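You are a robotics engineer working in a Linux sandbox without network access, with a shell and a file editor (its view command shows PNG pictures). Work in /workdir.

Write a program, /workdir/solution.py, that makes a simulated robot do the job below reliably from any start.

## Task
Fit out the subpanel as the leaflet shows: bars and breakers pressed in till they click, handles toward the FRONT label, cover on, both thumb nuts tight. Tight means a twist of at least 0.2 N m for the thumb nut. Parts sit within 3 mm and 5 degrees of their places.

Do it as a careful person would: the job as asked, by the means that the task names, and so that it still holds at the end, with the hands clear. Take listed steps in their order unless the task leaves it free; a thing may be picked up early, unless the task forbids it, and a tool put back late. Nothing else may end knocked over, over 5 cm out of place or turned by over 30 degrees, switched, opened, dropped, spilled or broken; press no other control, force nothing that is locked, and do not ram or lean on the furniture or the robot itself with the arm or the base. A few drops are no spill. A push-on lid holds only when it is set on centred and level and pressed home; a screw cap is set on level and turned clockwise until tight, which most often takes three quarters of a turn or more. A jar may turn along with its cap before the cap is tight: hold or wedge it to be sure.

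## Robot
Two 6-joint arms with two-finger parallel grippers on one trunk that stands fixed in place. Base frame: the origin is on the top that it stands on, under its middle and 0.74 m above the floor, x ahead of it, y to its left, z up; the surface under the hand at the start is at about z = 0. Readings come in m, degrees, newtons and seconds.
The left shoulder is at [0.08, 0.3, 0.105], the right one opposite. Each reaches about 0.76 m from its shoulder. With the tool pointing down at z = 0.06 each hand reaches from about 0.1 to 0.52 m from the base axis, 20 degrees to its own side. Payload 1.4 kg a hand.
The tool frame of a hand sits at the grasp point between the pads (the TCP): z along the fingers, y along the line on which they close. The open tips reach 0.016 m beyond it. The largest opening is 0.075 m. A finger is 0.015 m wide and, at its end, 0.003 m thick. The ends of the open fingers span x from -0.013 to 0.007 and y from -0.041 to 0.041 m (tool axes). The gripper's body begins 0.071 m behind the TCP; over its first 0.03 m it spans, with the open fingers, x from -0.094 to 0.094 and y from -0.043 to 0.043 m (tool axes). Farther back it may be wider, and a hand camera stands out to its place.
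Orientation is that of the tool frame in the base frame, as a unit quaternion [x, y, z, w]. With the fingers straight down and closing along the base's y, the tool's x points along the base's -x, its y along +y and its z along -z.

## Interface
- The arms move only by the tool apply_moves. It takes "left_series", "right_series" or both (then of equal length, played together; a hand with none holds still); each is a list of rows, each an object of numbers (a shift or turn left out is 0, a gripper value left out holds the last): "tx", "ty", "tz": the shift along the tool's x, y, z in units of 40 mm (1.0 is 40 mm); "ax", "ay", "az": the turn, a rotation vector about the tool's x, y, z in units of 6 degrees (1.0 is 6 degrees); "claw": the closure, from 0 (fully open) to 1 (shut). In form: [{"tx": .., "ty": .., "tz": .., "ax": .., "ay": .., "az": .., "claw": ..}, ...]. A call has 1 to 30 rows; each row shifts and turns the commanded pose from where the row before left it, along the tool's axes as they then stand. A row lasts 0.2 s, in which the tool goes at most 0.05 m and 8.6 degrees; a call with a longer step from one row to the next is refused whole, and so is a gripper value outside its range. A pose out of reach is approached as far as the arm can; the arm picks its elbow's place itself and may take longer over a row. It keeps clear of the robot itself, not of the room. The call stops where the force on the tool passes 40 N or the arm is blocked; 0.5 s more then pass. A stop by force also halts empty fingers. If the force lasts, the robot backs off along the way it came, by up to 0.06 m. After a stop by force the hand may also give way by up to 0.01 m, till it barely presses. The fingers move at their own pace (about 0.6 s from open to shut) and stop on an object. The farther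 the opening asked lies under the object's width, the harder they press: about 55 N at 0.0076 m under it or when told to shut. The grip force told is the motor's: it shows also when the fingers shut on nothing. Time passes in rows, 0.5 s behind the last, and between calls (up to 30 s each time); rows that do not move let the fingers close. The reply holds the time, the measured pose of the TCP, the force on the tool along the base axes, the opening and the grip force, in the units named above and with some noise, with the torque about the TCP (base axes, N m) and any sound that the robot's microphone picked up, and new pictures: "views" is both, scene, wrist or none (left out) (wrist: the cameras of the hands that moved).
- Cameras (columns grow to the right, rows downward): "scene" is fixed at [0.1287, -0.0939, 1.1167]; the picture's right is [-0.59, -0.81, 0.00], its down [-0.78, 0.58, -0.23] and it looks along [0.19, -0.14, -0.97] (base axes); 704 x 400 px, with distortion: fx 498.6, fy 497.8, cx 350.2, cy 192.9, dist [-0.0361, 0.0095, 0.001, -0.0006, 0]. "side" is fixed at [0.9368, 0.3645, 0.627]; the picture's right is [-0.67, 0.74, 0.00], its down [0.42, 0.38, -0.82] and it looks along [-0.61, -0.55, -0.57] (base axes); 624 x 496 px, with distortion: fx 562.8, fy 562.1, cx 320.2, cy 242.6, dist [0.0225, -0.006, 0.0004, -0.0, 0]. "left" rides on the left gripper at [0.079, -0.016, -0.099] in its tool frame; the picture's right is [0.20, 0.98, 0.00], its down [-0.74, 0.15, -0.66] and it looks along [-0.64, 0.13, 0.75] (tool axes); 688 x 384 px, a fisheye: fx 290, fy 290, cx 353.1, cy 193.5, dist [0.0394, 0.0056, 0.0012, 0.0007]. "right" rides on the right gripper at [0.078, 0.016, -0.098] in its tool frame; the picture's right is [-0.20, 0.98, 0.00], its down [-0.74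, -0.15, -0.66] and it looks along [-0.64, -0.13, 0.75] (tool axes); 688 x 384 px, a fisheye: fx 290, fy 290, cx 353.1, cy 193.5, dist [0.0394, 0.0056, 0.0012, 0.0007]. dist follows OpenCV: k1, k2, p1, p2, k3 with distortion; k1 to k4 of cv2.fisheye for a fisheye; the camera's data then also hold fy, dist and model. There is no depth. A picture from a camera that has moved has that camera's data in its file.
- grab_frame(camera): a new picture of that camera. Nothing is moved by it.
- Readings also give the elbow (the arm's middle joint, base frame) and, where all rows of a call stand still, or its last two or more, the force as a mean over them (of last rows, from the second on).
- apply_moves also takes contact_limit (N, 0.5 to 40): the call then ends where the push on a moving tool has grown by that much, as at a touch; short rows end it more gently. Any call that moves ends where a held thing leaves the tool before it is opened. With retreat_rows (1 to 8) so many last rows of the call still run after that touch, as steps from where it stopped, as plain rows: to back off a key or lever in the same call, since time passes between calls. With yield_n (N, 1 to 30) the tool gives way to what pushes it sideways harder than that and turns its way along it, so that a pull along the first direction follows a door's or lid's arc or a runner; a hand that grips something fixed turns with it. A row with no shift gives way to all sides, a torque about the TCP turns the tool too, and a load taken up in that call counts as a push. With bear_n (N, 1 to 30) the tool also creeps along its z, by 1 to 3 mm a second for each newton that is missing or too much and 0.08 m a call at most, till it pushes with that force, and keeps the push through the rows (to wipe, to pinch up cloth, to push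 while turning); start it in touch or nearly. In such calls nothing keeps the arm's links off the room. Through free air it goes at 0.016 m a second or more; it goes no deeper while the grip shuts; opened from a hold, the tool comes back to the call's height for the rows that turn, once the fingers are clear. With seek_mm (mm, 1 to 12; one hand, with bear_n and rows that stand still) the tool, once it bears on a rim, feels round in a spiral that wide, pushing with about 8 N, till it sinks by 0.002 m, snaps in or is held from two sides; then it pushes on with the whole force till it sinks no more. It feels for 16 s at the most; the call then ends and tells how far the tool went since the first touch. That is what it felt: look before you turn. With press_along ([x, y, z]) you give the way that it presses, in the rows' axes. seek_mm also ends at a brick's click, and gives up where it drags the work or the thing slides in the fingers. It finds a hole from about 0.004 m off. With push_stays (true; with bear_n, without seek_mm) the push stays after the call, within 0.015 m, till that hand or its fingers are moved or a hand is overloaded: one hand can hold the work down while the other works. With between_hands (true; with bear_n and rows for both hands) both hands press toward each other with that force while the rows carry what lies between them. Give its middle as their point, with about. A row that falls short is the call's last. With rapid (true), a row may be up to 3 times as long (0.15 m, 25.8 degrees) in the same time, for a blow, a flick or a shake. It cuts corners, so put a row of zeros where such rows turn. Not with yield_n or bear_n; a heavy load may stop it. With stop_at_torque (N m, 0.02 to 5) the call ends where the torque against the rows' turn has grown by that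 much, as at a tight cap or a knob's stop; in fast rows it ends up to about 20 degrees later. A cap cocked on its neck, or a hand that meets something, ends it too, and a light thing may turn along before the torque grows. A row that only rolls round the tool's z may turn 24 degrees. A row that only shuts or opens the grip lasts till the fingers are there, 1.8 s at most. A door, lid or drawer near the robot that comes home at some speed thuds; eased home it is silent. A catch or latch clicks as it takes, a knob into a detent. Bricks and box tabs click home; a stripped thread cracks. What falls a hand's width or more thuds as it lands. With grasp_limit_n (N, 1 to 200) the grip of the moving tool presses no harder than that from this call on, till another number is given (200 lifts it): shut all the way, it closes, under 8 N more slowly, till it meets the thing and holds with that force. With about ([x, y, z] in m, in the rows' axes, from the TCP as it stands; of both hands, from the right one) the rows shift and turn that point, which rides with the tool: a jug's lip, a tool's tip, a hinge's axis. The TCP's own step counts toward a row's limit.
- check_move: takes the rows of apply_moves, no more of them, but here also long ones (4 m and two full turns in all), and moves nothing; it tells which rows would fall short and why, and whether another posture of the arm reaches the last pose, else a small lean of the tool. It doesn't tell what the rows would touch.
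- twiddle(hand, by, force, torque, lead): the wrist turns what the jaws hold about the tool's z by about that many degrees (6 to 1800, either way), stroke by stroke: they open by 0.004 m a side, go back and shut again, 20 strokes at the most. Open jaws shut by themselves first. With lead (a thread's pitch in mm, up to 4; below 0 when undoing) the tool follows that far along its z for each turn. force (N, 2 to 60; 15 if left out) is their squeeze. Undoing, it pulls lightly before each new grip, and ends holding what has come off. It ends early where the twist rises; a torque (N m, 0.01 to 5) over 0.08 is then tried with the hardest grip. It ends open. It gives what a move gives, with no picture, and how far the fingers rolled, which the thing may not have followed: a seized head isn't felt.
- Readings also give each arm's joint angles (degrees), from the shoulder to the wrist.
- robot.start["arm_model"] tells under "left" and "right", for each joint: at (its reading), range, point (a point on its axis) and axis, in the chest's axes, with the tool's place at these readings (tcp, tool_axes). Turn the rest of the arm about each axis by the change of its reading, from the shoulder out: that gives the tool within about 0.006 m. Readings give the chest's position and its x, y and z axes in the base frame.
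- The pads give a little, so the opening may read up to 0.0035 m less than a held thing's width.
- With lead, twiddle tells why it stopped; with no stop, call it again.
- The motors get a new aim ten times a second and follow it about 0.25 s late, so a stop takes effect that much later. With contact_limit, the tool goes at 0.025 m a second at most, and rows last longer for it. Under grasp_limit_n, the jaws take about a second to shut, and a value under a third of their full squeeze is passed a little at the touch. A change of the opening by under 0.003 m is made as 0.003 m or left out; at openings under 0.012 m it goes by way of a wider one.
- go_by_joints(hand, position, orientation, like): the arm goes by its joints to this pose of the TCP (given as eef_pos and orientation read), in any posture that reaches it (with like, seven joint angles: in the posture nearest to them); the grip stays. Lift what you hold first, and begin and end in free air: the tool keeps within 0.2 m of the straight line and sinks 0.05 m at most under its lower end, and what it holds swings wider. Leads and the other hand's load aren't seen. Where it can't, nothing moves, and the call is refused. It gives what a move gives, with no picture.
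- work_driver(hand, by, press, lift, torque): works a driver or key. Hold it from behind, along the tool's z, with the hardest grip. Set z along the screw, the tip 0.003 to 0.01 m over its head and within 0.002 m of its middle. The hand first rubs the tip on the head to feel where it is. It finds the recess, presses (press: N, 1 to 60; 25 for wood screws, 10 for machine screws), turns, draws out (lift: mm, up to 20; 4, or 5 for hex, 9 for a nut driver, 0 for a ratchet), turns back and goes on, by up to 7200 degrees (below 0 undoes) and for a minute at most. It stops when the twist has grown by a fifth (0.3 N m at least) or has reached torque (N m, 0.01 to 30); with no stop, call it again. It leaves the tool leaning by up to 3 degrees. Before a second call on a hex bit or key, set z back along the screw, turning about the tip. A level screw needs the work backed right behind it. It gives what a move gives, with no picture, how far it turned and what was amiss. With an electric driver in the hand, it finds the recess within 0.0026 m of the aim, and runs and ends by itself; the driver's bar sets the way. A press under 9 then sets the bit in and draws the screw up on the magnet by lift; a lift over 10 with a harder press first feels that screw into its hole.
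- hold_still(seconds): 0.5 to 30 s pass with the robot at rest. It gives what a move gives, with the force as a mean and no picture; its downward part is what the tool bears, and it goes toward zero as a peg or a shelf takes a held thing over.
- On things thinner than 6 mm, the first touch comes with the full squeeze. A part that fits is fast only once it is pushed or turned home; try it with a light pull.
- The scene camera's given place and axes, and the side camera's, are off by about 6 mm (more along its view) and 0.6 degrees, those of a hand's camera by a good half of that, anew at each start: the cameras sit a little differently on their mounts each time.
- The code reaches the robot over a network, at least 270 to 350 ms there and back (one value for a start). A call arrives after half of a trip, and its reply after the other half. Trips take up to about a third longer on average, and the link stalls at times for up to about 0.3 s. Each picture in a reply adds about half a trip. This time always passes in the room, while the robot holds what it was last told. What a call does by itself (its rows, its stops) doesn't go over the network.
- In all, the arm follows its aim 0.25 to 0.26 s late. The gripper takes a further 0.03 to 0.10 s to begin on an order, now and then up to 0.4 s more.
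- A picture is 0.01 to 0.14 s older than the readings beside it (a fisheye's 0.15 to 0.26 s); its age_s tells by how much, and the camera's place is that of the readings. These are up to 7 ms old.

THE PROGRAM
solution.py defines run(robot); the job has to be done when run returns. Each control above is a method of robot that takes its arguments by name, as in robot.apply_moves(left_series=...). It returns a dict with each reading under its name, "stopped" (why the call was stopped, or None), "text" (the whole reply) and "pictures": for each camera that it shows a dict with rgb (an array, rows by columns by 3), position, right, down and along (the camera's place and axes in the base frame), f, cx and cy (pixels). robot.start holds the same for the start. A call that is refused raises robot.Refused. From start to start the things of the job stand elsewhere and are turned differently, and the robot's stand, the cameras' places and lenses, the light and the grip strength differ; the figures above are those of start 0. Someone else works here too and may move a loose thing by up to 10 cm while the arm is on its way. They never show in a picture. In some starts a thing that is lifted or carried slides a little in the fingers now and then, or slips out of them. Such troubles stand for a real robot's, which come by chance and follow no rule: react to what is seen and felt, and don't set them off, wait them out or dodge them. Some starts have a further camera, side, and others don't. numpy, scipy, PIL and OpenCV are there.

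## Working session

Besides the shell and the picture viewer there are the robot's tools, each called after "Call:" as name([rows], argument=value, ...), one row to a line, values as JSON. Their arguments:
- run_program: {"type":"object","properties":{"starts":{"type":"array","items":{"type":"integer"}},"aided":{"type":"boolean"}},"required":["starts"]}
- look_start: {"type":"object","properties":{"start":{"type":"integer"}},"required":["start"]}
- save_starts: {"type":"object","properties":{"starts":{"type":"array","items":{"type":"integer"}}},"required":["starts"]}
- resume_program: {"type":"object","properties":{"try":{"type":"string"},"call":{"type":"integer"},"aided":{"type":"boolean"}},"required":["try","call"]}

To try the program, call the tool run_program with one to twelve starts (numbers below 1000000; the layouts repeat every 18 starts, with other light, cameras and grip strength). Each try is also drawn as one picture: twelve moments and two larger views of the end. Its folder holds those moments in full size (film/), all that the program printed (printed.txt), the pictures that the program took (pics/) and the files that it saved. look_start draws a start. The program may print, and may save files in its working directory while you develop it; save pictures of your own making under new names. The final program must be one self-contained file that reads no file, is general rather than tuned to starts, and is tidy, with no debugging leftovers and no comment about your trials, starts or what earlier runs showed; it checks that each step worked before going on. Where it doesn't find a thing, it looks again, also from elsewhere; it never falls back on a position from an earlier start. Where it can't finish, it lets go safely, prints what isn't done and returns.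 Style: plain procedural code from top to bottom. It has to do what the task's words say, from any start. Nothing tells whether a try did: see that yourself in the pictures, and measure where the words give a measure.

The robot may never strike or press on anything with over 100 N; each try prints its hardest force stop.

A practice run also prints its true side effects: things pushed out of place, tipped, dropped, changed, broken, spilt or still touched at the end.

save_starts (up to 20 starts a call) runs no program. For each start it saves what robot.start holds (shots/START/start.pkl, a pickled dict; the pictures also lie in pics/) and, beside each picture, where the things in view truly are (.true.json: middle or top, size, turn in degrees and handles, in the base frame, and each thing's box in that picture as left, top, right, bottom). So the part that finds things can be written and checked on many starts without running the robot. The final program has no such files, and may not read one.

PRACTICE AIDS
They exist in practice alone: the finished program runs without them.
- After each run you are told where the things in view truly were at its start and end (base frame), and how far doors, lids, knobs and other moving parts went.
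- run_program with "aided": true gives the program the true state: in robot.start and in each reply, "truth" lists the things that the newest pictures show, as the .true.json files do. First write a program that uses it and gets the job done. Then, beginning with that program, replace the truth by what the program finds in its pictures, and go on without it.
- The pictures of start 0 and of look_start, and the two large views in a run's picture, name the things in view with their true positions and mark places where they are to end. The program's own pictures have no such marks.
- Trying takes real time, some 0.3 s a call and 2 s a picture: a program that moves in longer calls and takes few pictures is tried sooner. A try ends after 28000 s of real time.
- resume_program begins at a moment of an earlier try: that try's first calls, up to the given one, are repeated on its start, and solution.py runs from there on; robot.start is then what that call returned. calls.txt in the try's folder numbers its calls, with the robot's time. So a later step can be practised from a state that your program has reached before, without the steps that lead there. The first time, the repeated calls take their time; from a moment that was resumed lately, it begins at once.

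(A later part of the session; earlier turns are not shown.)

Call:
run_program(starts=[0,1,2,3,4,5,6,7,8,9], aided=true)

```text
start 0: the program ran to its end; ended at 548 s after 238 calls; force stops 0; side effects: none; picture: runs/027_start0/film.png
truly, at the start (base frame, m): subpanel enclosure middle [0.296, -0.202, 0.033], turned -91.0 degrees; panel cover middle [0.497, -0.205, 0.01], turned -91.0 degrees; brass ground bar middle [0.475, 0.025, 0.008], turned -100.0 degrees; silver neutral bar middle [0.452, -0.455, 0.008], turned -91.0 degrees; green double breaker middle [0.382, -0.442, 0.033], turned -79.0 degrees; red twenty amp breaker middle [0.292, 0.017, 0.012], turned -106.0 degrees; red twenty amp breaker middle [0.265, -0.4, 0.033], turned -90.0 degrees; blue fifteen amp breaker middle [0.162, 0.014, 0.033], turned -103.0 degrees; yellow twenty five amp breaker middle [0.398, 0.004, 0.033], turned -93.0 degrees; blue fifteen amp breaker middle [0.277, -0.454, 0.012], turned -112.0 degrees; blue fifteen amp breaker middle [0.283, 0.158, 0.012], turned 73.0 degrees; red twenty amp breaker middle [0.38, 0.052, 0.033], turned -90.0 degrees; yellow twenty five amp breaker middle [0.188, -0.499, 0.033], turned -102.0 degrees; red twenty amp breaker middle [0.435, 0.167, 0.012], turned 139.0 degrees; blue fifteen amp breaker middle [0.399, -0.538, 0.033], turned -76.0 degrees; thumb nut middle [0.543, 0.07, 0.008], turned -67.0 degrees
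truly, at the end (base frame, m): subpanel enclosure middle [0.297, -0.201, 0.033], turned -92.0 degrees; panel cover middle [0.497, -0.205, 0.01], turned -91.0 degrees; brass ground bar middle [0.236, -0.169, 0.038], turned 88.0 degrees; silver neutral bar middle [0.359, -0.233, 0.038], turned -91.0 degrees; green double breaker middle [0.382, -0.442, 0.033], turned -79.0 degrees; red twenty amp breaker middle [0.292, 0.017, 0.012], turned -106.0 degrees; red twenty amp breaker middle [0.265, -0.4, 0.033], turned -90.0 degrees; blue fifteen amp breaker middle [0.162, 0.014, 0.033], turned -103.0 degrees; yellow twenty five amp breaker middle [0.398, 0.004, 0.033], turned -93.0 degrees; blue fifteen amp breaker middle [0.277, -0.454, 0.012], turned -112.0 degrees; blue fifteen amp breaker middle [0.283, 0.158, 0.012], turned 73.0 degrees; red twenty amp breaker middle [0.38, 0.052, 0.033], turned -90.0 degrees; yellow twenty five amp breaker middle [0.188, -0.499, 0.033], turned -102.0 degrees; red twenty amp breaker middle [0.435, 0.167, 0.012], turned 139.0 degrees; blue fifteen amp breaker middle [0.399, -0.538, 0.033], turned -76.0 degrees; thumb nut middle [0.543, 0.07, 0.008], turned -67.0 degrees
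Setback: no clear way was found
Setback: no clear way was found
Setback: no clear way was found
Setback: no clear way was found
Setback: no clear way was found
Setback: no clear way was found
Setback: no clear way was found
Setback: no clear way was found
Setback: no clear way was found
Setback: the silver bar did not click in
Setback: the silver bar did not click in
Setback: the silver bar did not click in
Setback: no clear way was found
Setback: no clear way was found
The subpanel is fitted out.

start 1: the program ran to its end; ended at 657 s after 290 calls; force stops 0; side effects: none; picture: runs/027_start1/film.png
truly, at the start (base frame, m): subpanel enclosure middle [0.245, -0.34, 0.033], turned -90.0 degrees; panel cover middle [0.445, -0.34, 0.01], turned -90.0 degrees; brass ground bar middle [0.393, -0.106, 0.008], turned -69.0 degrees; silver neutral bar middle [0.416, -0.645, 0.008], turned -81.0 degrees; green double breaker middle [0.324, -0.575, 0.033], turned -80.0 degrees; red twenty amp breaker middle [0.216, -0.129, 0.033], turned -84.0 degrees; red twenty amp breaker middle [0.203, -0.545, 0.012], turned -100.0 degrees; blue fifteen amp breaker middle [0.139, -0.072, 0.033], turned -104.0 degrees; yellow twenty five amp breaker middle [0.314, -0.12, 0.012], turned -86.0 degrees; blue fifteen amp breaker middle [0.088, -0.611, 0.033], turned 91.0 degrees; blue fifteen amp breaker middle [0.16, 0.02, 0.033], turned -101.0 degrees; red twenty amp breaker middle [0.311, -0.07, 0.033], turned -94.0 degrees; yellow twenty five amp breaker middle [0.195, -0.654, 0.012], turned -120.0 degrees; red twenty amp breaker middle [0.28, 0.031, 0.033], turned -123.0 degrees; blue fifteen amp breaker middle [0.342, -0.655, 0.033], turned -60.0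 degrees; thumb nut middle [0.461, -0.108, 0.008], turned -122.0 degrees
truly, at the end (base frame, m): subpanel enclosure middle [0.245, -0.341, 0.033], turned -90.0 degrees; panel cover middle [0.445, -0.34, 0.01], turned -90.0 degrees; brass ground bar middle [0.183, -0.311, 0.038], turned -89.0 degrees; silver neutral bar middle [0.416, -0.645, 0.008], turned -81.0 degrees; green double breaker middle [0.324, -0.575, 0.033], turned -80.0 degrees; red twenty amp breaker middle [0.216, -0.129, 0.033], turned -84.0 degrees; red twenty amp breaker middle [0.203, -0.545, 0.012], turned -100.0 degrees; blue fifteen amp breaker middle [0.139, -0.072, 0.033], turned -104.0 degrees; yellow twenty five amp breaker middle [0.314, -0.12, 0.012], turned -86.0 degrees; blue fifteen amp breaker middle [0.088, -0.611, 0.033], turned 91.0 degrees; blue fifteen amp breaker middle [0.16, 0.02, 0.033], turned -101.0 degrees; red twenty amp breaker middle [0.311, -0.07, 0.033], turned -94.0 degrees; yellow twenty five amp breaker middle [0.195, -0.654, 0.012], turned -120.0 degrees; red twenty amp breaker middle [0.28, 0.031, 0.033], turned -123.0 degrees; blue fifteen amp breaker middle [0.342, -0.655, 0.033], turned -60.0 degrees; thumb nut middle [0.461, -0.108, 0.008], turned -122.0 degrees
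Setback: no clear way was found
Setback: no clear way was found
Setback: the brass bar did not click in
Setback: the brass bar did not click in
Setback: the brass bar did not click in
Setback: the brass bar did not click in
Setback: the brass bar did not click in
Setback: no part that is due is found within reach
Setback: no part that is due is found within reach
Setback: no part that is due is found within reach
Setback: no part that is due is found within reach
Setback: no part that is due is found within reach
Setback: no part that is due is found within reach
Setback: no part that is due is found within reach
Setback: no part that is due is found within reach
Setback: no part that is due is found within reach
Setback: no part that is due is found within reach
Setback: no part that is due is found within reach
Setback: no part that is due is found within reach
Setback: no part that is due is found within reach
Setback: no part that is due is found within reach
Not done: silver

start 2: the program ran to its end; ended at 369 s after 148 calls; force stops 0; side effects: none; picture: runs/027_start2/film.png
truly, at the start (base frame, m): subpanel enclosure middle [0.247, -0.033, 0.033], turned -92.0 degrees; panel cover middle [0.478, -0.073, 0.01], turned -90.0 degrees; brass ground bar middle [0.483, 0.2, 0.008], turned -86.0 degrees; silver neutral bar middle [0.473, -0.316, 0.008], turned -92.0 degrees; green double breaker middle [0.386, -0.308, 0.033], turned -91.0 degrees; red twenty amp breaker middle [0.289, 0.177, 0.033], turned -83.0 degrees; red twenty amp breaker middle [0.276, -0.247, 0.033], turned -89.0 degrees; blue fifteen amp breaker middle [0.172, 0.215, 0.033], turned -100.0 degrees; yellow twenty five amp breaker middle [0.388, 0.17,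 0.033], turned -87.0 degrees; blue fifteen amp breaker middle [0.255, -0.305, 0.033], turned -104.0 degrees; blue fifteen amp breaker middle [0.163, 0.278, 0.033], turned -115.0 degrees; red twenty amp breaker middle [0.394, 0.218, 0.033], turned -83.0 degrees; yellow twenty five amp breaker middle [0.25, -0.374, 0.033], turned -99.0 degrees; red twenty amp breaker middle [0.332, 0.335, 0.012], turned 12.0 degrees; blue fifteen amp breaker middle [0.382, -0.365, 0.033], turned -83.0 degrees; thumb nut middle [0.423, 0.302, 0.008], turned -80.0 degrees
truly, at the end (base frame, m): subpanel enclosure middle [0.247, -0.033, 0.033], turned -92.0 degrees; panel cover middle [0.478, -0.073, 0.01], turned -90.0 degrees; brass ground bar middle [0.186, -0.002, 0.038], turned -92.0 degrees; silver neutral bar middle [0.309, -0.065, 0.038], turned -92.0 degrees; green double breaker middle [0.386, -0.308, 0.033], turned -91.0 degrees; red twenty amp breaker middle [0.289, 0.177, 0.033], turned -83.0 degrees; red twenty amp breaker middle [0.276, -0.247, 0.033], turned -89.0 degrees; blue fifteen amp breaker middle [0.172, 0.215, 0.033], turned -100.0 degrees; yellow twenty five amp breaker middle [0.388, 0.17, 0.033], turned -87.0 degrees; blue fifteen amp breaker middle [0.255, -0.305, 0.033], turned -104.0 degrees; blue fifteen amp breaker middle [0.163, 0.278, 0.033], turned -115.0 degrees; red twenty amp breaker middle [0.394, 0.218, 0.033], turned -83.0 degrees; yellow twenty five amp breaker middle [0.25, -0.374, 0.033], turned -99.0 degrees; red twenty amp breaker middle [0.332, 0.335, 0.012], turned 12.0 degrees; blue fifteen amp breaker middle [0.382, -0.365, 0.033], turned -83.0 degrees; thumb nut middle [0.423, 0.302, 0.008], turned -80.0 degrees
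Setback: the silver bar did not click in
The subpanel is fitted out.

start 3: the program ran to its end; ended at 596 s after 268 calls; force stops 0; side effects: none; picture: runs/027_start3/film.png
truly, at the start (base frame, m): subpanel enclosure middle [0.259, -0.042, 0.033], turned -96.0 degrees; panel cover middle [0.469, -0.029, 0.01], turned -89.0 degrees; brass ground bar middle [0.482, 0.245, 0.008], turned -94.0 degrees; silver neutral bar middle [0.546, -0.267, 0.005], turned 103.0 degrees; green double breaker middle [0.373, -0.283, 0.033], turned -93.0 degrees; red twenty amp breaker middle [0.232, 0.175, 0.033], turned -93.0 degrees; red twenty amp breaker middle [0.241, -0.26, 0.033], turned -100.0 degrees; blue fifteen amp breaker middle [0.265, 0.23, 0.033], turned -98.0 degrees; yellow twenty five amp breaker middle [0.39, 0.176, 0.033], turned -93.0 degrees; blue fifteen amp breaker middle [0.265, -0.305, 0.033], turned -90.0 degrees; blue fifteen amp breaker middle [0.273, 0.283, 0.033], turned -97.0 degrees; red twenty amp breaker middle [0.378, 0.229, 0.033], turned -85.0 degrees; yellow twenty five amp breaker middle [0.251, -0.37, 0.012], turned -1.0 degrees; red twenty amp breaker middle [0.408, 0.322, 0.033], turned -93.0 degrees; blue fifteen amp breaker middle [0.459, -0.389, 0.033], turned -104.0 degrees; thumb nut middle [0.546, 0.183, 0.008], turned -71.0 degrees
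truly, at the end (base frame, m): subpanel enclosure middle [0.258, -0.042, 0.033], turned -96.0 degrees; panel cover middle [0.469, -0.029, 0.01], turned -89.0 degrees; brass ground bar middle [0.2, -0.006, 0.038], turned 84.0 degrees; silver neutral bar middle [0.317, -0.078, 0.038], turned 84.0 degrees; green double breaker middle [0.373, -0.283, 0.033], turned -93.0 degrees; red twenty amp breaker middle [0.232, 0.175, 0.033], turned -93.0 degrees; red twenty amp breaker middle [0.241, -0.26, 0.033], turned -100.0 degrees; blue fifteen amp breaker middle [0.265, 0.23, 0.033], turned -98.0 degrees; yellow twenty five amp breaker middle [0.39, 0.176, 0.033], turned -93.0 degrees; blue fifteen amp breaker middle [0.265, -0.305, 0.033], turned -90.0 degrees; blue fifteen amp breaker middle [0.273, 0.283, 0.033], turned -97.0 degrees; red twenty amp breaker middle [0.378, 0.229, 0.033], turned -85.0 degrees; yellow twenty five amp breaker middle [0.251, -0.37, 0.012], turned -1.0 degrees; red twenty amp breaker middle [0.408, 0.322, 0.033], turned -93.0 degrees; blue fifteen amp breaker middle [0.459, -0.389, 0.033], turned -104.0 degrees; thumb nut middle [0.546, 0.183, 0.008], turned -71.0 degrees
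Setback: the silver part is not seen where it should be
The subpanel is fitted out.

start 4: the program ran to its end; ended at 664 s after 263 calls; force stops 0; side effects: none; picture: runs/027_start4/film.png
truly, at the start (base frame, m): subpanel enclosure middle [0.25, -0.283, 0.033], turned -88.0 degrees; panel cover middle [0.445, -0.29, 0.01], turned -90.0 degrees; brass ground bar middle [0.395, -0.038, 0.005], turned -62.0 degrees; silver neutral bar middle [0.513, -0.528, 0.008], turned -108.0 degrees; green double breaker middle [0.352, -0.536, 0.033], turned -97.0 degrees; red twenty amp breaker middle [0.214, -0.072, 0.033], turned -80.0 degrees; red twenty amp breaker middle [0.242, -0.493, 0.033], turned -83.0 degrees; blue fifteen amp breaker middle [0.12, -0.075, 0.033], turned -80.0 degrees; yellow twenty five amp breaker middle [0.317, -0.074, 0.033], turned -89.0 degrees; blue fifteen amp breaker middle [0.122, -0.559, 0.033], turned -97.0 degrees; blue fifteen amp breaker middle [0.173, -0.022, 0.033], turned -92.0 degrees; red twenty amp breaker middle [0.316, -0.027, 0.033], turned -82.0 degrees; yellow twenty five amp breaker middle [0.153, -0.635, 0.033], turned -87.0 degrees; red twenty amp breaker middle [0.272, 0.041, 0.033], turned -108.0 degrees; blue fifteen amp breaker middle [0.26, -0.622, 0.033], turned -83.0 degrees; thumb nut middle [0.454, 0.004, 0.008], turned -110.0 degrees
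truly, at the end (base frame, m): subpanel enclosure middle [0.25, -0.283, 0.033], turned -88.0 degrees; panel cover middle [0.445, -0.29, 0.01], turned -90.0 degrees; brass ground bar middle [0.395, -0.038, 0.005], turned -62.0 degrees; silver neutral bar middle [0.314, -0.31, 0.038], turned -87.0 degrees; green double breaker middle [0.352, -0.536, 0.033], turned -97.0 degrees; red twenty amp breaker middle [0.214, -0.072, 0.033], turned -80.0 degrees; red twenty amp breaker middle [0.242, -0.493, 0.033], turned -83.0 degrees; blue fifteen amp breaker middle [0.12, -0.075, 0.033], turned -80.0 degrees; yellow twenty five amp breaker middle [0.317, -0.074, 0.033], turned -89.0 degrees; blue fifteen amp breaker middle [0.122, -0.559, 0.033], turned -97.0 degrees; blue fifteen amp breaker middle [0.173, -0.022, 0.033], turned -92.0 degrees; red twenty amp breaker middle [0.316, -0.027, 0.033], turned -82.0 degrees; yellow twenty five amp breaker middle [0.153, -0.635, 0.033], turned -87.0 degrees; red twenty amp breaker middle [0.272, 0.041, 0.033], turned -108.0 degrees; blue fifteen amp breaker middle [0.26, -0.622, 0.033], turned -83.0 degrees; thumb nut middle [0.454, 0.004, 0.008], turned -110.0 degrees
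Setback: the silver bar did not click in
Setback: the silver bar did not click in
Setback: the silver bar did not click in
Setback: no part that is due is found within reach
Setback: no part that is due is found within reach
Setback: no part that is due is found within reach
Setback: no part that is due is found within reach
Setback: no part that is due is found within reach
Setback: no part that is due is found within reach
Setback: no part that is due is found within reach
Setback: no part that is due is found within reach
Setback: no part that is due is found within reach
Setback: no part that is due is found within reach
Setback: no part that is due is found within reach
Setback: no part that is due is found within reach
Setback: no part that is due is found within reach
Setback: no part that is due is found within reach
Not done: brass

start 5: the program ran to its end; ended at 778 s after 238 calls; force stops 0; side effects: none; picture: runs/027_start5/film.png
truly, at the start (base frame, m): subpanel enclosure middle [0.28, -0.284, 0.033], turned -94.0 degrees; panel cover middle [0.495, -0.29, 0.01], turned -90.0 degrees; brass ground bar middle [0.484, 0.005, 0.008], turned -77.0 degrees; silver neutral bar middle [0.476, -0.558, 0.008], turned -73.0 degrees; green double breaker middle [0.401, -0.526, 0.025], turned -102.0 degrees; red twenty amp breaker middle [0.259, -0.074, 0.033], turned -90.0 degrees; red twenty amp breaker middle [0.161, -0.508, 0.033], turned -58.0 degrees; blue fifteen amp breaker middle [0.271, -0.022, 0.033], turned -85.0 degrees; yellow twenty five amp breaker middle [0.366, -0.083, 0.033], turned -90.0 degrees; blue fifteen amp breaker middle [0.274, -0.535, 0.033], turned -104.0 degrees; blue fifteen amp breaker middle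 [0.166, -0.02, 0.033], turned -64.0 degrees; red twenty amp breaker middle [0.382, -0.036, 0.033], turned -86.0 degrees; yellow twenty five amp breaker middle [0.234, -0.603, 0.033], turned -95.0 degrees; red twenty amp breaker middle [0.351, 0.054, 0.033], turned -113.0 degrees; blue fifteen amp breaker middle [0.391, -0.615, 0.033], turned -88.0 degrees; thumb nut middle [0.436, 0.024, 0.008], turned 48.0 degrees
truly, at the end (base frame, m): subpanel enclosure middle [0.28, -0.284, 0.033], turned -94.0 degrees; panel cover middle [0.495, -0.29, 0.01], turned -90.0 degrees; brass ground bar middle [0.22, -0.25, 0.038], turned -94.0 degrees; silver neutral bar middle [0.476, -0.558, 0.008], turned -73.0 degrees; green double breaker middle [0.401, -0.526, 0.025], turned -102.0 degrees; red twenty amp breaker middle [0.259, -0.074, 0.033], turned -90.0 degrees; red twenty amp breaker middle [0.161, -0.508, 0.033], turned -58.0 degrees; blue fifteen amp breaker middle [0.271, -0.022, 0.033], turned -85.0 degrees; yellow twenty five amp breaker middle [0.366, -0.083, 0.033], turned -90.0 degrees; blue fifteen amp breaker middle [0.274, -0.535, 0.033], turned -104.0 degrees; blue fifteen amp breaker middle [0.166, -0.02, 0.033], turned -64.0 degrees; red twenty amp breaker middle [0.382, -0.036, 0.033], turned -86.0 degrees; yellow twenty five amp breaker middle [0.234, -0.603, 0.033], turned -95.0 degrees; red twenty amp breaker middle [0.351, 0.054, 0.033], turned -113.0 degrees; blue fifteen amp breaker middle [0.391, -0.615, 0.033], turned -88.0 degrees; thumb nut middle [0.436, 0.024, 0.008], turned 48.0 degrees
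Setback: the silver part is not seen where it should be
Setback: the silver part is not seen where it should be
Setback: no part that is due is found within reach
Setback: no part that is due is found within reach
Setback: the silver part is not seen where it should be
Setback: the silver part is not seen where it should be
Setback: no part that is due is found within reach
Setback: the silver part is not seen where it should be
Setback: the silver part is not seen where it should be
Setback: the silver part is not seen where it should be
Setback: no part that is due is found within reach
Setback: the silver part is not seen where it should be
Setback: the silver part is not seen where it should be
Setback: the silver part is not seen where it should be
Not done: silver

start 6: the program ran to its end; ended at 775 s after 202 calls; force stops 0; side effects: none; picture: runs/027_start6/film.png
truly, at the start (base frame, m): subpanel enclosure middle [0.238, -0.197, 0.033], turned -91.0 degrees; panel cover middle [0.44, -0.191, 0.01], turned -89.0 degrees; brass ground bar middle [0.408, 0.063, 0.008], turned -95.0 degrees; silver neutral bar middle [0.414, -0.45, 0.008], turned -89.0 degrees; green double breaker middle [0.35, -0.438, 0.033], turned -91.0 degrees; red twenty amp breaker middle [0.231, 0.019, 0.033], turned -89.0 degrees; red twenty amp breaker middle [0.218, -0.4, 0.033], turned -90.0 degrees; blue fifteen amp breaker middle [0.194, 0.084, 0.033], turned -97.0 degrees; yellow twenty five amp breaker middle [0.334, 0.031, 0.033], turned -88.0 degrees; blue fifteen amp breaker middle [0.233, -0.452, 0.033], turned -110.0 degrees; blue fifteen amp breaker middle [0.227, 0.178, 0.033], turned -99.0 degrees; red twenty amp breaker middle [0.31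, 0.086, 0.033], turned -95.0 degrees; yellow twenty five amp breaker middle [0.125, -0.468, 0.033], turned -59.0 degrees; red twenty amp breaker middle [0.408, 0.146, 0.033], turned -76.0 degrees; blue fifteen amp breaker middle [0.404, -0.525, 0.033], turned -82.0 degrees; thumb nut middle [0.458, 0.016, 0.008], turned -88.0 degrees
truly, at the end (base frame, m): subpanel enclosure middle [0.238, -0.197, 0.033], turned -91.0 degrees; panel cover middle [0.44, -0.191, 0.01], turned -89.0 degrees; brass ground bar middle [0.408, 0.063, 0.008], turned -95.0 degrees; silver neutral bar middle [0.414, -0.45, 0.008], turned -89.0 degrees; green double breaker middle [0.35, -0.438, 0.033], turned -91.0 degrees; red twenty amp breaker middle [0.231, 0.019, 0.033], turned -89.0 degrees; red twenty amp breaker middle [0.218, -0.4, 0.033], turned -90.0 degrees; blue fifteen amp breaker middle [0.194, 0.084, 0.033], turned -97.0 degrees; yellow twenty five amp breaker middle [0.334, 0.031, 0.033], turned -88.0 degrees; blue fifteen amp breaker middle [0.233, -0.452, 0.033], turned -110.0 degrees; blue fifteen amp breaker middle [0.227, 0.178, 0.033], turned -99.0 degrees; red twenty amp breaker middle [0.31, 0.086, 0.033], turned -95.0 degrees; yellow twenty five amp breaker middle [0.125, -0.468, 0.033], turned -59.0 degrees; red twenty amp breaker middle [0.408, 0.146, 0.033], turned -76.0 degrees; blue fifteen amp breaker middle [0.404, -0.525, 0.033], turned -82.0 degrees; thumb nut middle [0.458, 0.016, 0.008], turned -88.0 degrees
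Setback: no part that is due is found within reach
Setback: no part that is due is found within reach
Setback: no part that is due is found within reach
Setback: no part that is due is found within reach
Setback: no part that is due is found within reach
Setback: no part that is due is found within reach
Setback: no part that is due is found within reach
Setback: no part that is due is found within reach
Setback: no part that is due is found within reach
Setback: no part that is due is found within reach
Setback: no part that is due is found within reach
Setback: no part that is due is found within reach
Setback: no part that is due is found within reach
Setback: no part that is due is found within reach
Not done: brass, silver

start 7: the program ran to its end; ended at 548 s after 234 calls; force stops 0; side effects: none; picture: runs/027_start7/film.png
truly, at the start (base frame, m): subpanel enclosure middle [0.264, -0.193, 0.033], turned -94.0 degrees; panel cover middle [0.483, -0.202, 0.01], turned -90.0 degrees; brass ground bar middle [0.469, 0.075, 0.005], turned -76.0 degrees; silver neutral bar middle [0.454, -0.433, 0.008], turned -103.0 degrees; green double breaker middle [0.373, -0.434, 0.033], turned -88.0 degrees; red twenty amp breaker middle [0.239, 0.012, 0.033], turned -96.0 degrees; red twenty amp breaker middle [0.261, -0.41, 0.033], turned -98.0 degrees; blue fifteen amp breaker middle [0.278, 0.073, 0.033], turned -107.0 degrees; yellow twenty five amp breaker middle [0.35, 0.015, 0.033], turned -86.0 degrees; blue fifteen amp breaker middle [0.265, -0.455, 0.033], turned -90.0 degrees; blue fifteen amp breaker middle [0.268, 0.154, 0.033], turned -122.0 degrees; red twenty amp breaker middle [0.38, 0.075, 0.033], turned -90.0 degrees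; yellow twenty five amp breaker middle [0.223, -0.523, 0.012], turned 86.0 degrees; red twenty amp breaker middle [0.383, 0.144, 0.033], turned -73.0 degrees; blue fifteen amp breaker middle [0.413, -0.526, 0.012], turned -169.0 degrees; thumb nut middle [0.542, 0.015, 0.008], turned -93.0 degrees
truly, at the end (base frame, m): subpanel enclosure middle [0.264, -0.193, 0.033], turned -94.0 degrees; panel cover middle [0.483, -0.202, 0.01], turned -90.0 degrees; brass ground bar middle [0.13, -0.02, 0.008], turned 120.0 degrees; silver neutral bar middle [0.324, -0.227, 0.038], turned -94.0 degrees; green double breaker middle [0.373, -0.434, 0.033], turned -88.0 degrees; red twenty amp breaker middle [0.239, 0.012, 0.033], turned -96.0 degrees; red twenty amp breaker middle [0.261, -0.41, 0.033], turned -98.0 degrees; blue fifteen amp breaker middle [0.278, 0.073, 0.033], turned -107.0 degrees; yellow twenty five amp breaker middle [0.35, 0.015, 0.033], turned -86.0 degrees; blue fifteen amp breaker middle [0.265, -0.455, 0.033], turned -90.0 degrees; blue fifteen amp breaker middle [0.268, 0.154, 0.033], turned -122.0 degrees; red twenty amp breaker middle [0.38, 0.075, 0.033], turned -90.0 degrees; yellow twenty five amp breaker middle [0.223, -0.523, 0.012], turned 86.0 degrees; red twenty amp breaker middle [0.383, 0.144, 0.033], turned -73.0 degrees; blue fifteen amp breaker middle [0.413, -0.526, 0.012], turned -169.0 degrees; thumb nut middle [0.542, 0.015, 0.008], turned -93.0 degrees
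Setback: no clear way was found
Setback: no clear way was found
Setback: no clear way was found
Setback: the brass bar did not click in
Setback: the brass bar did not click in
Setback: the brass bar did not click in
Setback: no clear way was found
Setback: no clear way was found
Setback: no clear way was found
Setback: no clear way was found
Setback: no clear way was found
Setback: no clear way was found
Setback: no clear way was found
Setback: no clear way was found
Setback: no clear way was found
Setback: no clear way was found
Not done: brass

start 8: the program ran to its end; ended at 571 s after 199 calls; force stops 0; side effects: none; picture: runs/027_start8/film.png
truly, at the start (base frame, m): subpanel enclosure middle [0.299, -0.292, 0.033], turned -93.0 degrees; panel cover middle [0.495, -0.29, 0.01], turned -90.0 degrees; brass ground bar middle [0.48, 0.018, 0.008], turned -65.0 degrees; silver neutral bar middle [0.474, -0.599, 0.008], turned -112.0 degrees; green double breaker middle [0.395, -0.544, 0.033], turned -84.0 degrees; red twenty amp breaker middle [0.143, -0.089, 0.033], turned -67.0 degrees; red twenty amp breaker middle [0.133, -0.45, 0.033], turned -66.0 degrees; blue fifteen amp breaker middle [0.236, -0.063, 0.012], turned -97.0 degrees; yellow twenty five amp breaker middle [0.392, -0.079, 0.033], turned -79.0 degrees; blue fifteen amp breaker middle [0.228, -0.522, 0.033], turned -99.0 degrees; blue fifteen amp breaker middle [0.262, 0.037, 0.033], turned -108.0 degrees; red twenty amp breaker middle [0.402, -0.019, 0.033], turned -83.0 degrees; yellow twenty five amp breaker middle [0.208, -0.602, 0.033], turned -70.0 degrees; red twenty amp breaker middle [0.395, 0.041, 0.033], turned -77.0 degrees; blue fifteen amp breaker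 middle [0.392, -0.635, 0.012], turned 16.0 degrees; thumb nut middle [0.537, -0.063, 0.008], turned -164.0 degrees
truly, at the end (base frame, m): subpanel enclosure middle [0.299, -0.292, 0.033], turned -93.0 degrees; panel cover middle [0.495, -0.29, 0.01], turned -90.0 degrees; brass ground bar middle [0.48, 0.018, 0.008], turned -65.0 degrees; silver neutral bar middle [0.36, -0.325, 0.038], turned -93.0 degrees; green double breaker middle [0.395, -0.544, 0.033], turned -84.0 degrees; red twenty amp breaker middle [0.143, -0.089, 0.033], turned -67.0 degrees; red twenty amp breaker middle [0.133, -0.45, 0.033], turned -66.0 degrees; blue fifteen amp breaker middle [0.236, -0.063, 0.012], turned -97.0 degrees; yellow twenty five amp breaker middle [0.392, -0.079, 0.033], turned -79.0 degrees; blue fifteen amp breaker middle [0.228, -0.522, 0.033], turned -99.0 degrees; blue fifteen amp breaker middle [0.262, 0.037, 0.033], turned -108.0 degrees; red twenty amp breaker middle [0.402, -0.019, 0.033], turned -83.0 degrees; yellow twenty five amp breaker middle [0.208, -0.602, 0.033], turned -70.0 degrees; red twenty amp breaker middle [0.395, 0.041, 0.033], turned -77.0 degrees; blue fifteen amp breaker middle [0.392, -0.635, 0.012], turned 16.0 degrees; thumb nut middle [0.537, -0.063, 0.008], turned -164.0 degrees
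Setback: no part that is due is found within reach
Setback: no part that is due is found within reach
Setback: no part that is due is found within reach
Setback: no part that is due is found within reach
Setback: no part that is due is found within reach
Setback: no part that is due is found within reach
Setback: no part that is due is found within reach
Setback: no part that is due is found within reach
Setback: no part that is due is found within reach
Setback: no part that is due is found within reach
Setback: no part that is due is found within reach
Setback: no part that is due is found within reach
Setback: no part that is due is found within reach
Setback: no part that is due is found within reach
Not done: brass

start 9: the program ran to its end; ended at 855 s after 290 calls; force stops 0; side effects: none; picture: runs/027_start9/film.png
truly, at the start (base frame, m): subpanel enclosure middle [0.21, -0.038, 0.033], turned -93.0 degrees; panel cover middle [0.437, -0.055, 0.01], turned -100.0 degrees; brass ground bar middle [0.477, 0.21, 0.008], turned -90.0 degrees; silver neutral bar middle [0.463, -0.305, 0.008], turned -84.0 degrees; green double breaker middle [0.392, -0.288, 0.033], turned -95.0 degrees; red twenty amp breaker middle [0.177, 0.169, 0.033], turned -90.0 degrees; red twenty amp breaker middle [0.253, -0.249, 0.033], turned -89.0 degrees; blue fifteen amp breaker middle [0.275, 0.178, 0.033], turned -93.0 degrees; yellow twenty five amp breaker middle [0.382, 0.176, 0.033], turned -89.0 degrees; blue fifteen amp breaker middle [0.263, -0.302, 0.033], turned -94.0 degrees; blue fifteen amp breaker middle [0.203, 0.289, 0.012], turned 107.0 degrees; red twenty amp breaker middle [0.353, 0.22, 0.033], turned -91.0 degrees; yellow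 twenty five amp breaker middle [0.29, -0.375, 0.012], turned 140.0 degrees; red twenty amp breaker middle [0.341, 0.309, 0.033], turned -121.0 degrees; blue fifteen amp breaker middle [0.403, -0.399, 0.033], turned -91.0 degrees; thumb nut middle [0.537, 0.244, 0.008], turned -118.0 degrees
truly, at the end (base frame, m): subpanel enclosure middle [0.21, -0.038, 0.033], turned -93.0 degrees; panel cover middle [0.437, -0.055, 0.01], turned -100.0 degrees; brass ground bar middle [0.15, -0.005, 0.038], turned 87.0 degrees; silver neutral bar middle [0.463, -0.305, 0.008], turned -84.0 degrees; green double breaker middle [0.392, -0.288, 0.033], turned -95.0 degrees; red twenty amp breaker middle [0.177, 0.169, 0.033], turned -90.0 degrees; red twenty amp breaker middle [0.253, -0.249, 0.033], turned -89.0 degrees; blue fifteen amp breaker middle [0.275, 0.178, 0.033], turned -93.0 degrees; yellow twenty five amp breaker middle [0.382, 0.176, 0.033], turned -89.0 degrees; blue fifteen amp breaker middle [0.263, -0.302, 0.033], turned -94.0 degrees; blue fifteen amp breaker middle [0.203, 0.289, 0.012], turned 107.0 degrees; red twenty amp breaker middle [0.353, 0.22, 0.033], turned -91.0 degrees; yellow twenty five amp breaker middle [0.29, -0.375, 0.012], turned 140.0 degrees; red twenty amp breaker middle [0.341, 0.309, 0.033], turned -121.0 degrees; blue fifteen amp breaker middle [0.403, -0.399, 0.033], turned -91.0 degrees; thumb nut middle [0.537, 0.244, 0.008], turned -118.0 degrees
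Setback: no part that is due is found within reach
Setback: no part that is due is found within reach
Setback: the silver part is not seen where it should be
Setback: no part that is due is found within reach
Setback: the silver part is not seen where it should be
Setback: the silver part is not seen where it should be
Setback: the silver part is not seen where it should be
Setback: the silver part is not seen where it should be
Setback: the silver part is not seen where it should be
Setback: no part that is due is found within reach
Setback: the silver part is not seen where it should be
Setback: the silver part is not seen where it should be
Setback: the silver part is not seen where it should be
Setback: the silver part is not seen where it should be
Not done: silver
```

```bash
cd /workdir; ls; wc -l src/*.py; cat exp/bars2.py; OMP_NUM_THREADS=1 python exp/bars2.py 27 | head -150
```

```text
build.py
crop.py
dev
exp
mont.py
pics
runs
shots
solution.py
src
start0
tr.py
v
   153 src/10_geometry.py
   125 src/20_shapes.py
   183 src/30_belief.py
   256 src/40_vision.py
   147 src/50_room.py
   164 src/55_motion.py
    67 src/60_grasps.py
   286 src/65_finding.py
   150 src/70_survey.py
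   183 src/75_planning.py
   314 src/80_handling.py
    94 src/90_main.py
  2122 total
import re,glob,sys,ast
for d in [d for r in sys.argv[1:] for d in sorted(glob.glob('/workdir/runs/%03d_start%s'%(int(r.split(':')[0]),(r+':*').split(':')[1])))]:
    print(d[-10:],end='')
    for l in open(d+'/trace.txt').read().splitlines():
        if 'TRIAL' in l: print('\n'+re.sub(r'TRIAL|\. *| +',' ',l).replace('  ',' '),end=': ')
        elif x:=re.search(r'P (\w+) read (\[.*?\]) cam (\[.*?\])',l):
            r,c=ast.literal_eval(x[2]),ast.literal_eval(x[3])
            if x[1] in('down','N','y','pitch','roll','flat','final'): print(f'{x[1]} {c[0]:.0f},{c[1]:.1f},{c[2]:.1f}'+(f'/{c[4]:.0f}' if x[1] in ('pitch','flat','final') else ''),end=' ')
            else: print(f'{c[0]:.1f}({r[0]-c[0]:.0f})',end=' ')
        elif 'heard' in l: print(l.split('heard: ')[1].upper(),end=' ')
        elif '== green' in l or '== red' in l or '== blue' in l: break
    print()
027_start0
[69]  silver right [ 1 -1 0 ] tilt 22: down -3,-3.0,0.6 N 1,-2.0,1.0 y 1,-2.2,0.3 pitch 1,-2.4,-0.6/1 flat -0,-0.7,1.6/1 
[95]  silver right [ 1 -1 0 ] tilt 30: down -3,-2.4,0.2 N 1,-2.2,1.1 y 0,-2.3,0.5 pitch 1,-2.6,-0.7/1 flat -0,-0.8,0.9/1 
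[121]  silver right [ 1 -1 0 ] tilt 28: down -4,-2.8,2.0 N 1,-1.8,1.8 y 0,-2.3,-0.3 pitch 1,-2.4,-0.9/0 flat -0,-0.8,0.7/1 
[144]  silver right [ 1 -1 0 ] tilt 29: down -3,-2.7,2.3 N 1,-1.4,2.3 y 0,-1.8,0.7 pitch 1,-2.1,-0.4/0 SNAP flat 0,-0.7,-2.9/1 
[215]  brass right [1 1 0 ] tilt 1: down -4,-2.4,3.9 N 1,-2.4,3.7 y 1,-0.5,1.9 pitch 1,-0.6,1.7/0 flat 0,0.2,1.8/-0 SNAP 
027_start1
[40]  brass right [1 1 0 ] tilt 30: 
[43]  brass right [1 1 0 ] tilt 30: 
[46]  brass right [1 1 0 ] tilt 30: down -4,-3.3,2.5 N 1,-1.9,1.1 y 0,-1.0,0.9 pitch 1,-1.2,0.4/0 flat 1,0.5,1.5/-1 
[69]  brass right [1 1 0 ] tilt 30: down -3,-3.0,2.1 N 0,-1.8,1.2 y 0,-1.1,0.9 pitch 2,-2.5,0.4/1 flat 1,0.4,1.3/-1 
[104]  brass right [1 1 0 ] tilt 29: down -4,-3.0,1.7 N 0,-2.0,1.3 y 0,-1.1,0.9 pitch 1,-1.3,0.1/-0 flat 1,0.3,1.0/-1 
[130]  brass right [1 1 0 ] tilt 29: down -4,-2.9,1.5 N 0,-1.6,1.2 y 0,-1.1,0.9 pitch 1,-1.2,0.5/-0 flat 1,0.3,0.9/-1 
[153]  brass right [1 1 0 ] tilt 29: down -3,-2.7,1.4 N 0,-1.5,1.2 y 0,-1.3,0.5 pitch 2,-2.3,0.7/1 flat 1,0.3,1.3/-1 
[176]  brass right [1 1 0 ] tilt 29: down -3,-2.6,1.5 N 0,-1.1,0.8 y 0,-1.2,0.7 pitch 1,-1.3,0.4/-0 flat 1,0.3,1.0/-1 SNAP 
027_start2
[45]  brass left [-1 1 0 ] tilt 1: down -3,-3.1,2.7 N 0,-3.8,3.0 y 0,-0.8,1.3 pitch 1,-0.9,1.1/0 flat 0,0.2,1.6/-0 SNAP 
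[80]  silver right [ 1 -1 0 ] tilt 19: down -3,-2.6,1.6 N -0,-2.4,1.4 y -0,-1.4,0.2 pitch 0,-0.6,2.2/0 flat 0,0.3,1.2/-0 
[126]  silver right [ 1 -1 0 ] tilt 3: down -4,-2.8,2.9 N 1,-2.1,2.7 y 0,-0.7,1.5 pitch 1,-0.5,-0.4/0 SNAP flat 0,0.3,0.9/-1 
027_start3
[60]  brass left [1 1 0 ] tilt 18: down -4,-2.7,3.1 N 1,-1.6,2.4 y 1,-0.7,2.1 pitch 1,-1.2,0.4/-0 flat 0,0.3,1.9/-0 SNAP 
[240]  silver right [ 1 -1 0 ] tilt 1: down -4,-3.5,1.2 N -3,-3.2,-0.4 y -3,-2.3,-0.9 pitch -3,-2.3,-1.3/0 flat -2,-0.1,-1.1/-1 SNAP 
027_start4
[39]  silver right [-1 -1 0 ] tilt 21: down -4,-2.9,5.4 N 1,-3.9,2.6 y 1,-4.1,1.7 pitch 1,-3.8,3.2/-0 flat -11,-2.3,8.7/-0 
[65]  silver right [-1 -1 0 ] tilt 25: down -3,-3.6,1.9 N 1,-3.7,1.4 y 1,-3.9,1.1 pitch 2,-3.7,2.1/-0 flat -10,-1.4,3.3/-0 
[88]  silver right [-1 -1 0 ] tilt 26: down -4,-3.7,1.3 N 2,-3.7,1.6 y 1,-3.8,1.1 pitch 2,-3.7,2.5/-0 flat -13,-0.8,5.8/-0 
[130]  silver right [-1 -1 0 ] tilt 3: down -4,-3.4,4.0 N -2,-3.6,4.2 y -2,-2.7,3.8 pitch -1,-0.8,2.0/1 flat -2,0.2,3.2/0 SNAP 
027_start5
[42]  brass right [1 1 0 ] tilt 10: down -4,-3.1,2.1 N 0,-2.5,1.9 y 0,-0.7,0.6 pitch 0,-0.2,1.9/0 flat -0,0.6,2.8/-1 SNAP 
027_start6
027_start7
[67]  silver right [ 1 -1 0 ] tilt 1: down -4,-3.0,1.2 N -3,-2.6,0.6 y -3,-1.5,0.2 pitch -2,-1.8,-1.1/1 flat -2,-0.0,-2.6/-0 SNAP 
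[125]  brass right [-1 1 0 ] tilt 30: down -2,-2.1,3.5 N 1,-1.9,3.3 y 0,-1.0,1.5 pitch 1,-0.5,3.7/0 flat 1,-0.3,4.9/-1 
[149]  brass right [1 1 0 ] tilt 28: down -4,-3.7,1.1 N -0,-3.0,0.3 y -1,-2.2,-0.2 pitch 0,-1.5,2.1/1 flat -0,-1.0,1.9/0 
[172]  brass right [1 1 0 ] tilt 28: down -3,-2.6,1.3 N -1,-2.8,0.0 y -1,-2.1,-0.2 pitch 0,-1.1,2.7/0 flat -0,-0.6,2.3/0 
027_start8
[63]  silver right [ 1 -1 0 ] tilt 3: down -4,-2.3,2.8 N -0,-1.1,0.5 y -0,-1.0,0.7 pitch 0,-1.2,0.4/0 flat 0,0.4,1.2/-1 SNAP 
027_start9
[75]  brass left [-1 1 0 ] tilt 0: down -4,-3.5,2.7 N 0,-5.0,3.5 y 0,-1.0,1.3 pitch 1,-0.9,1.5/0 SNAP flat -0,0.2,0.5/-0 
```

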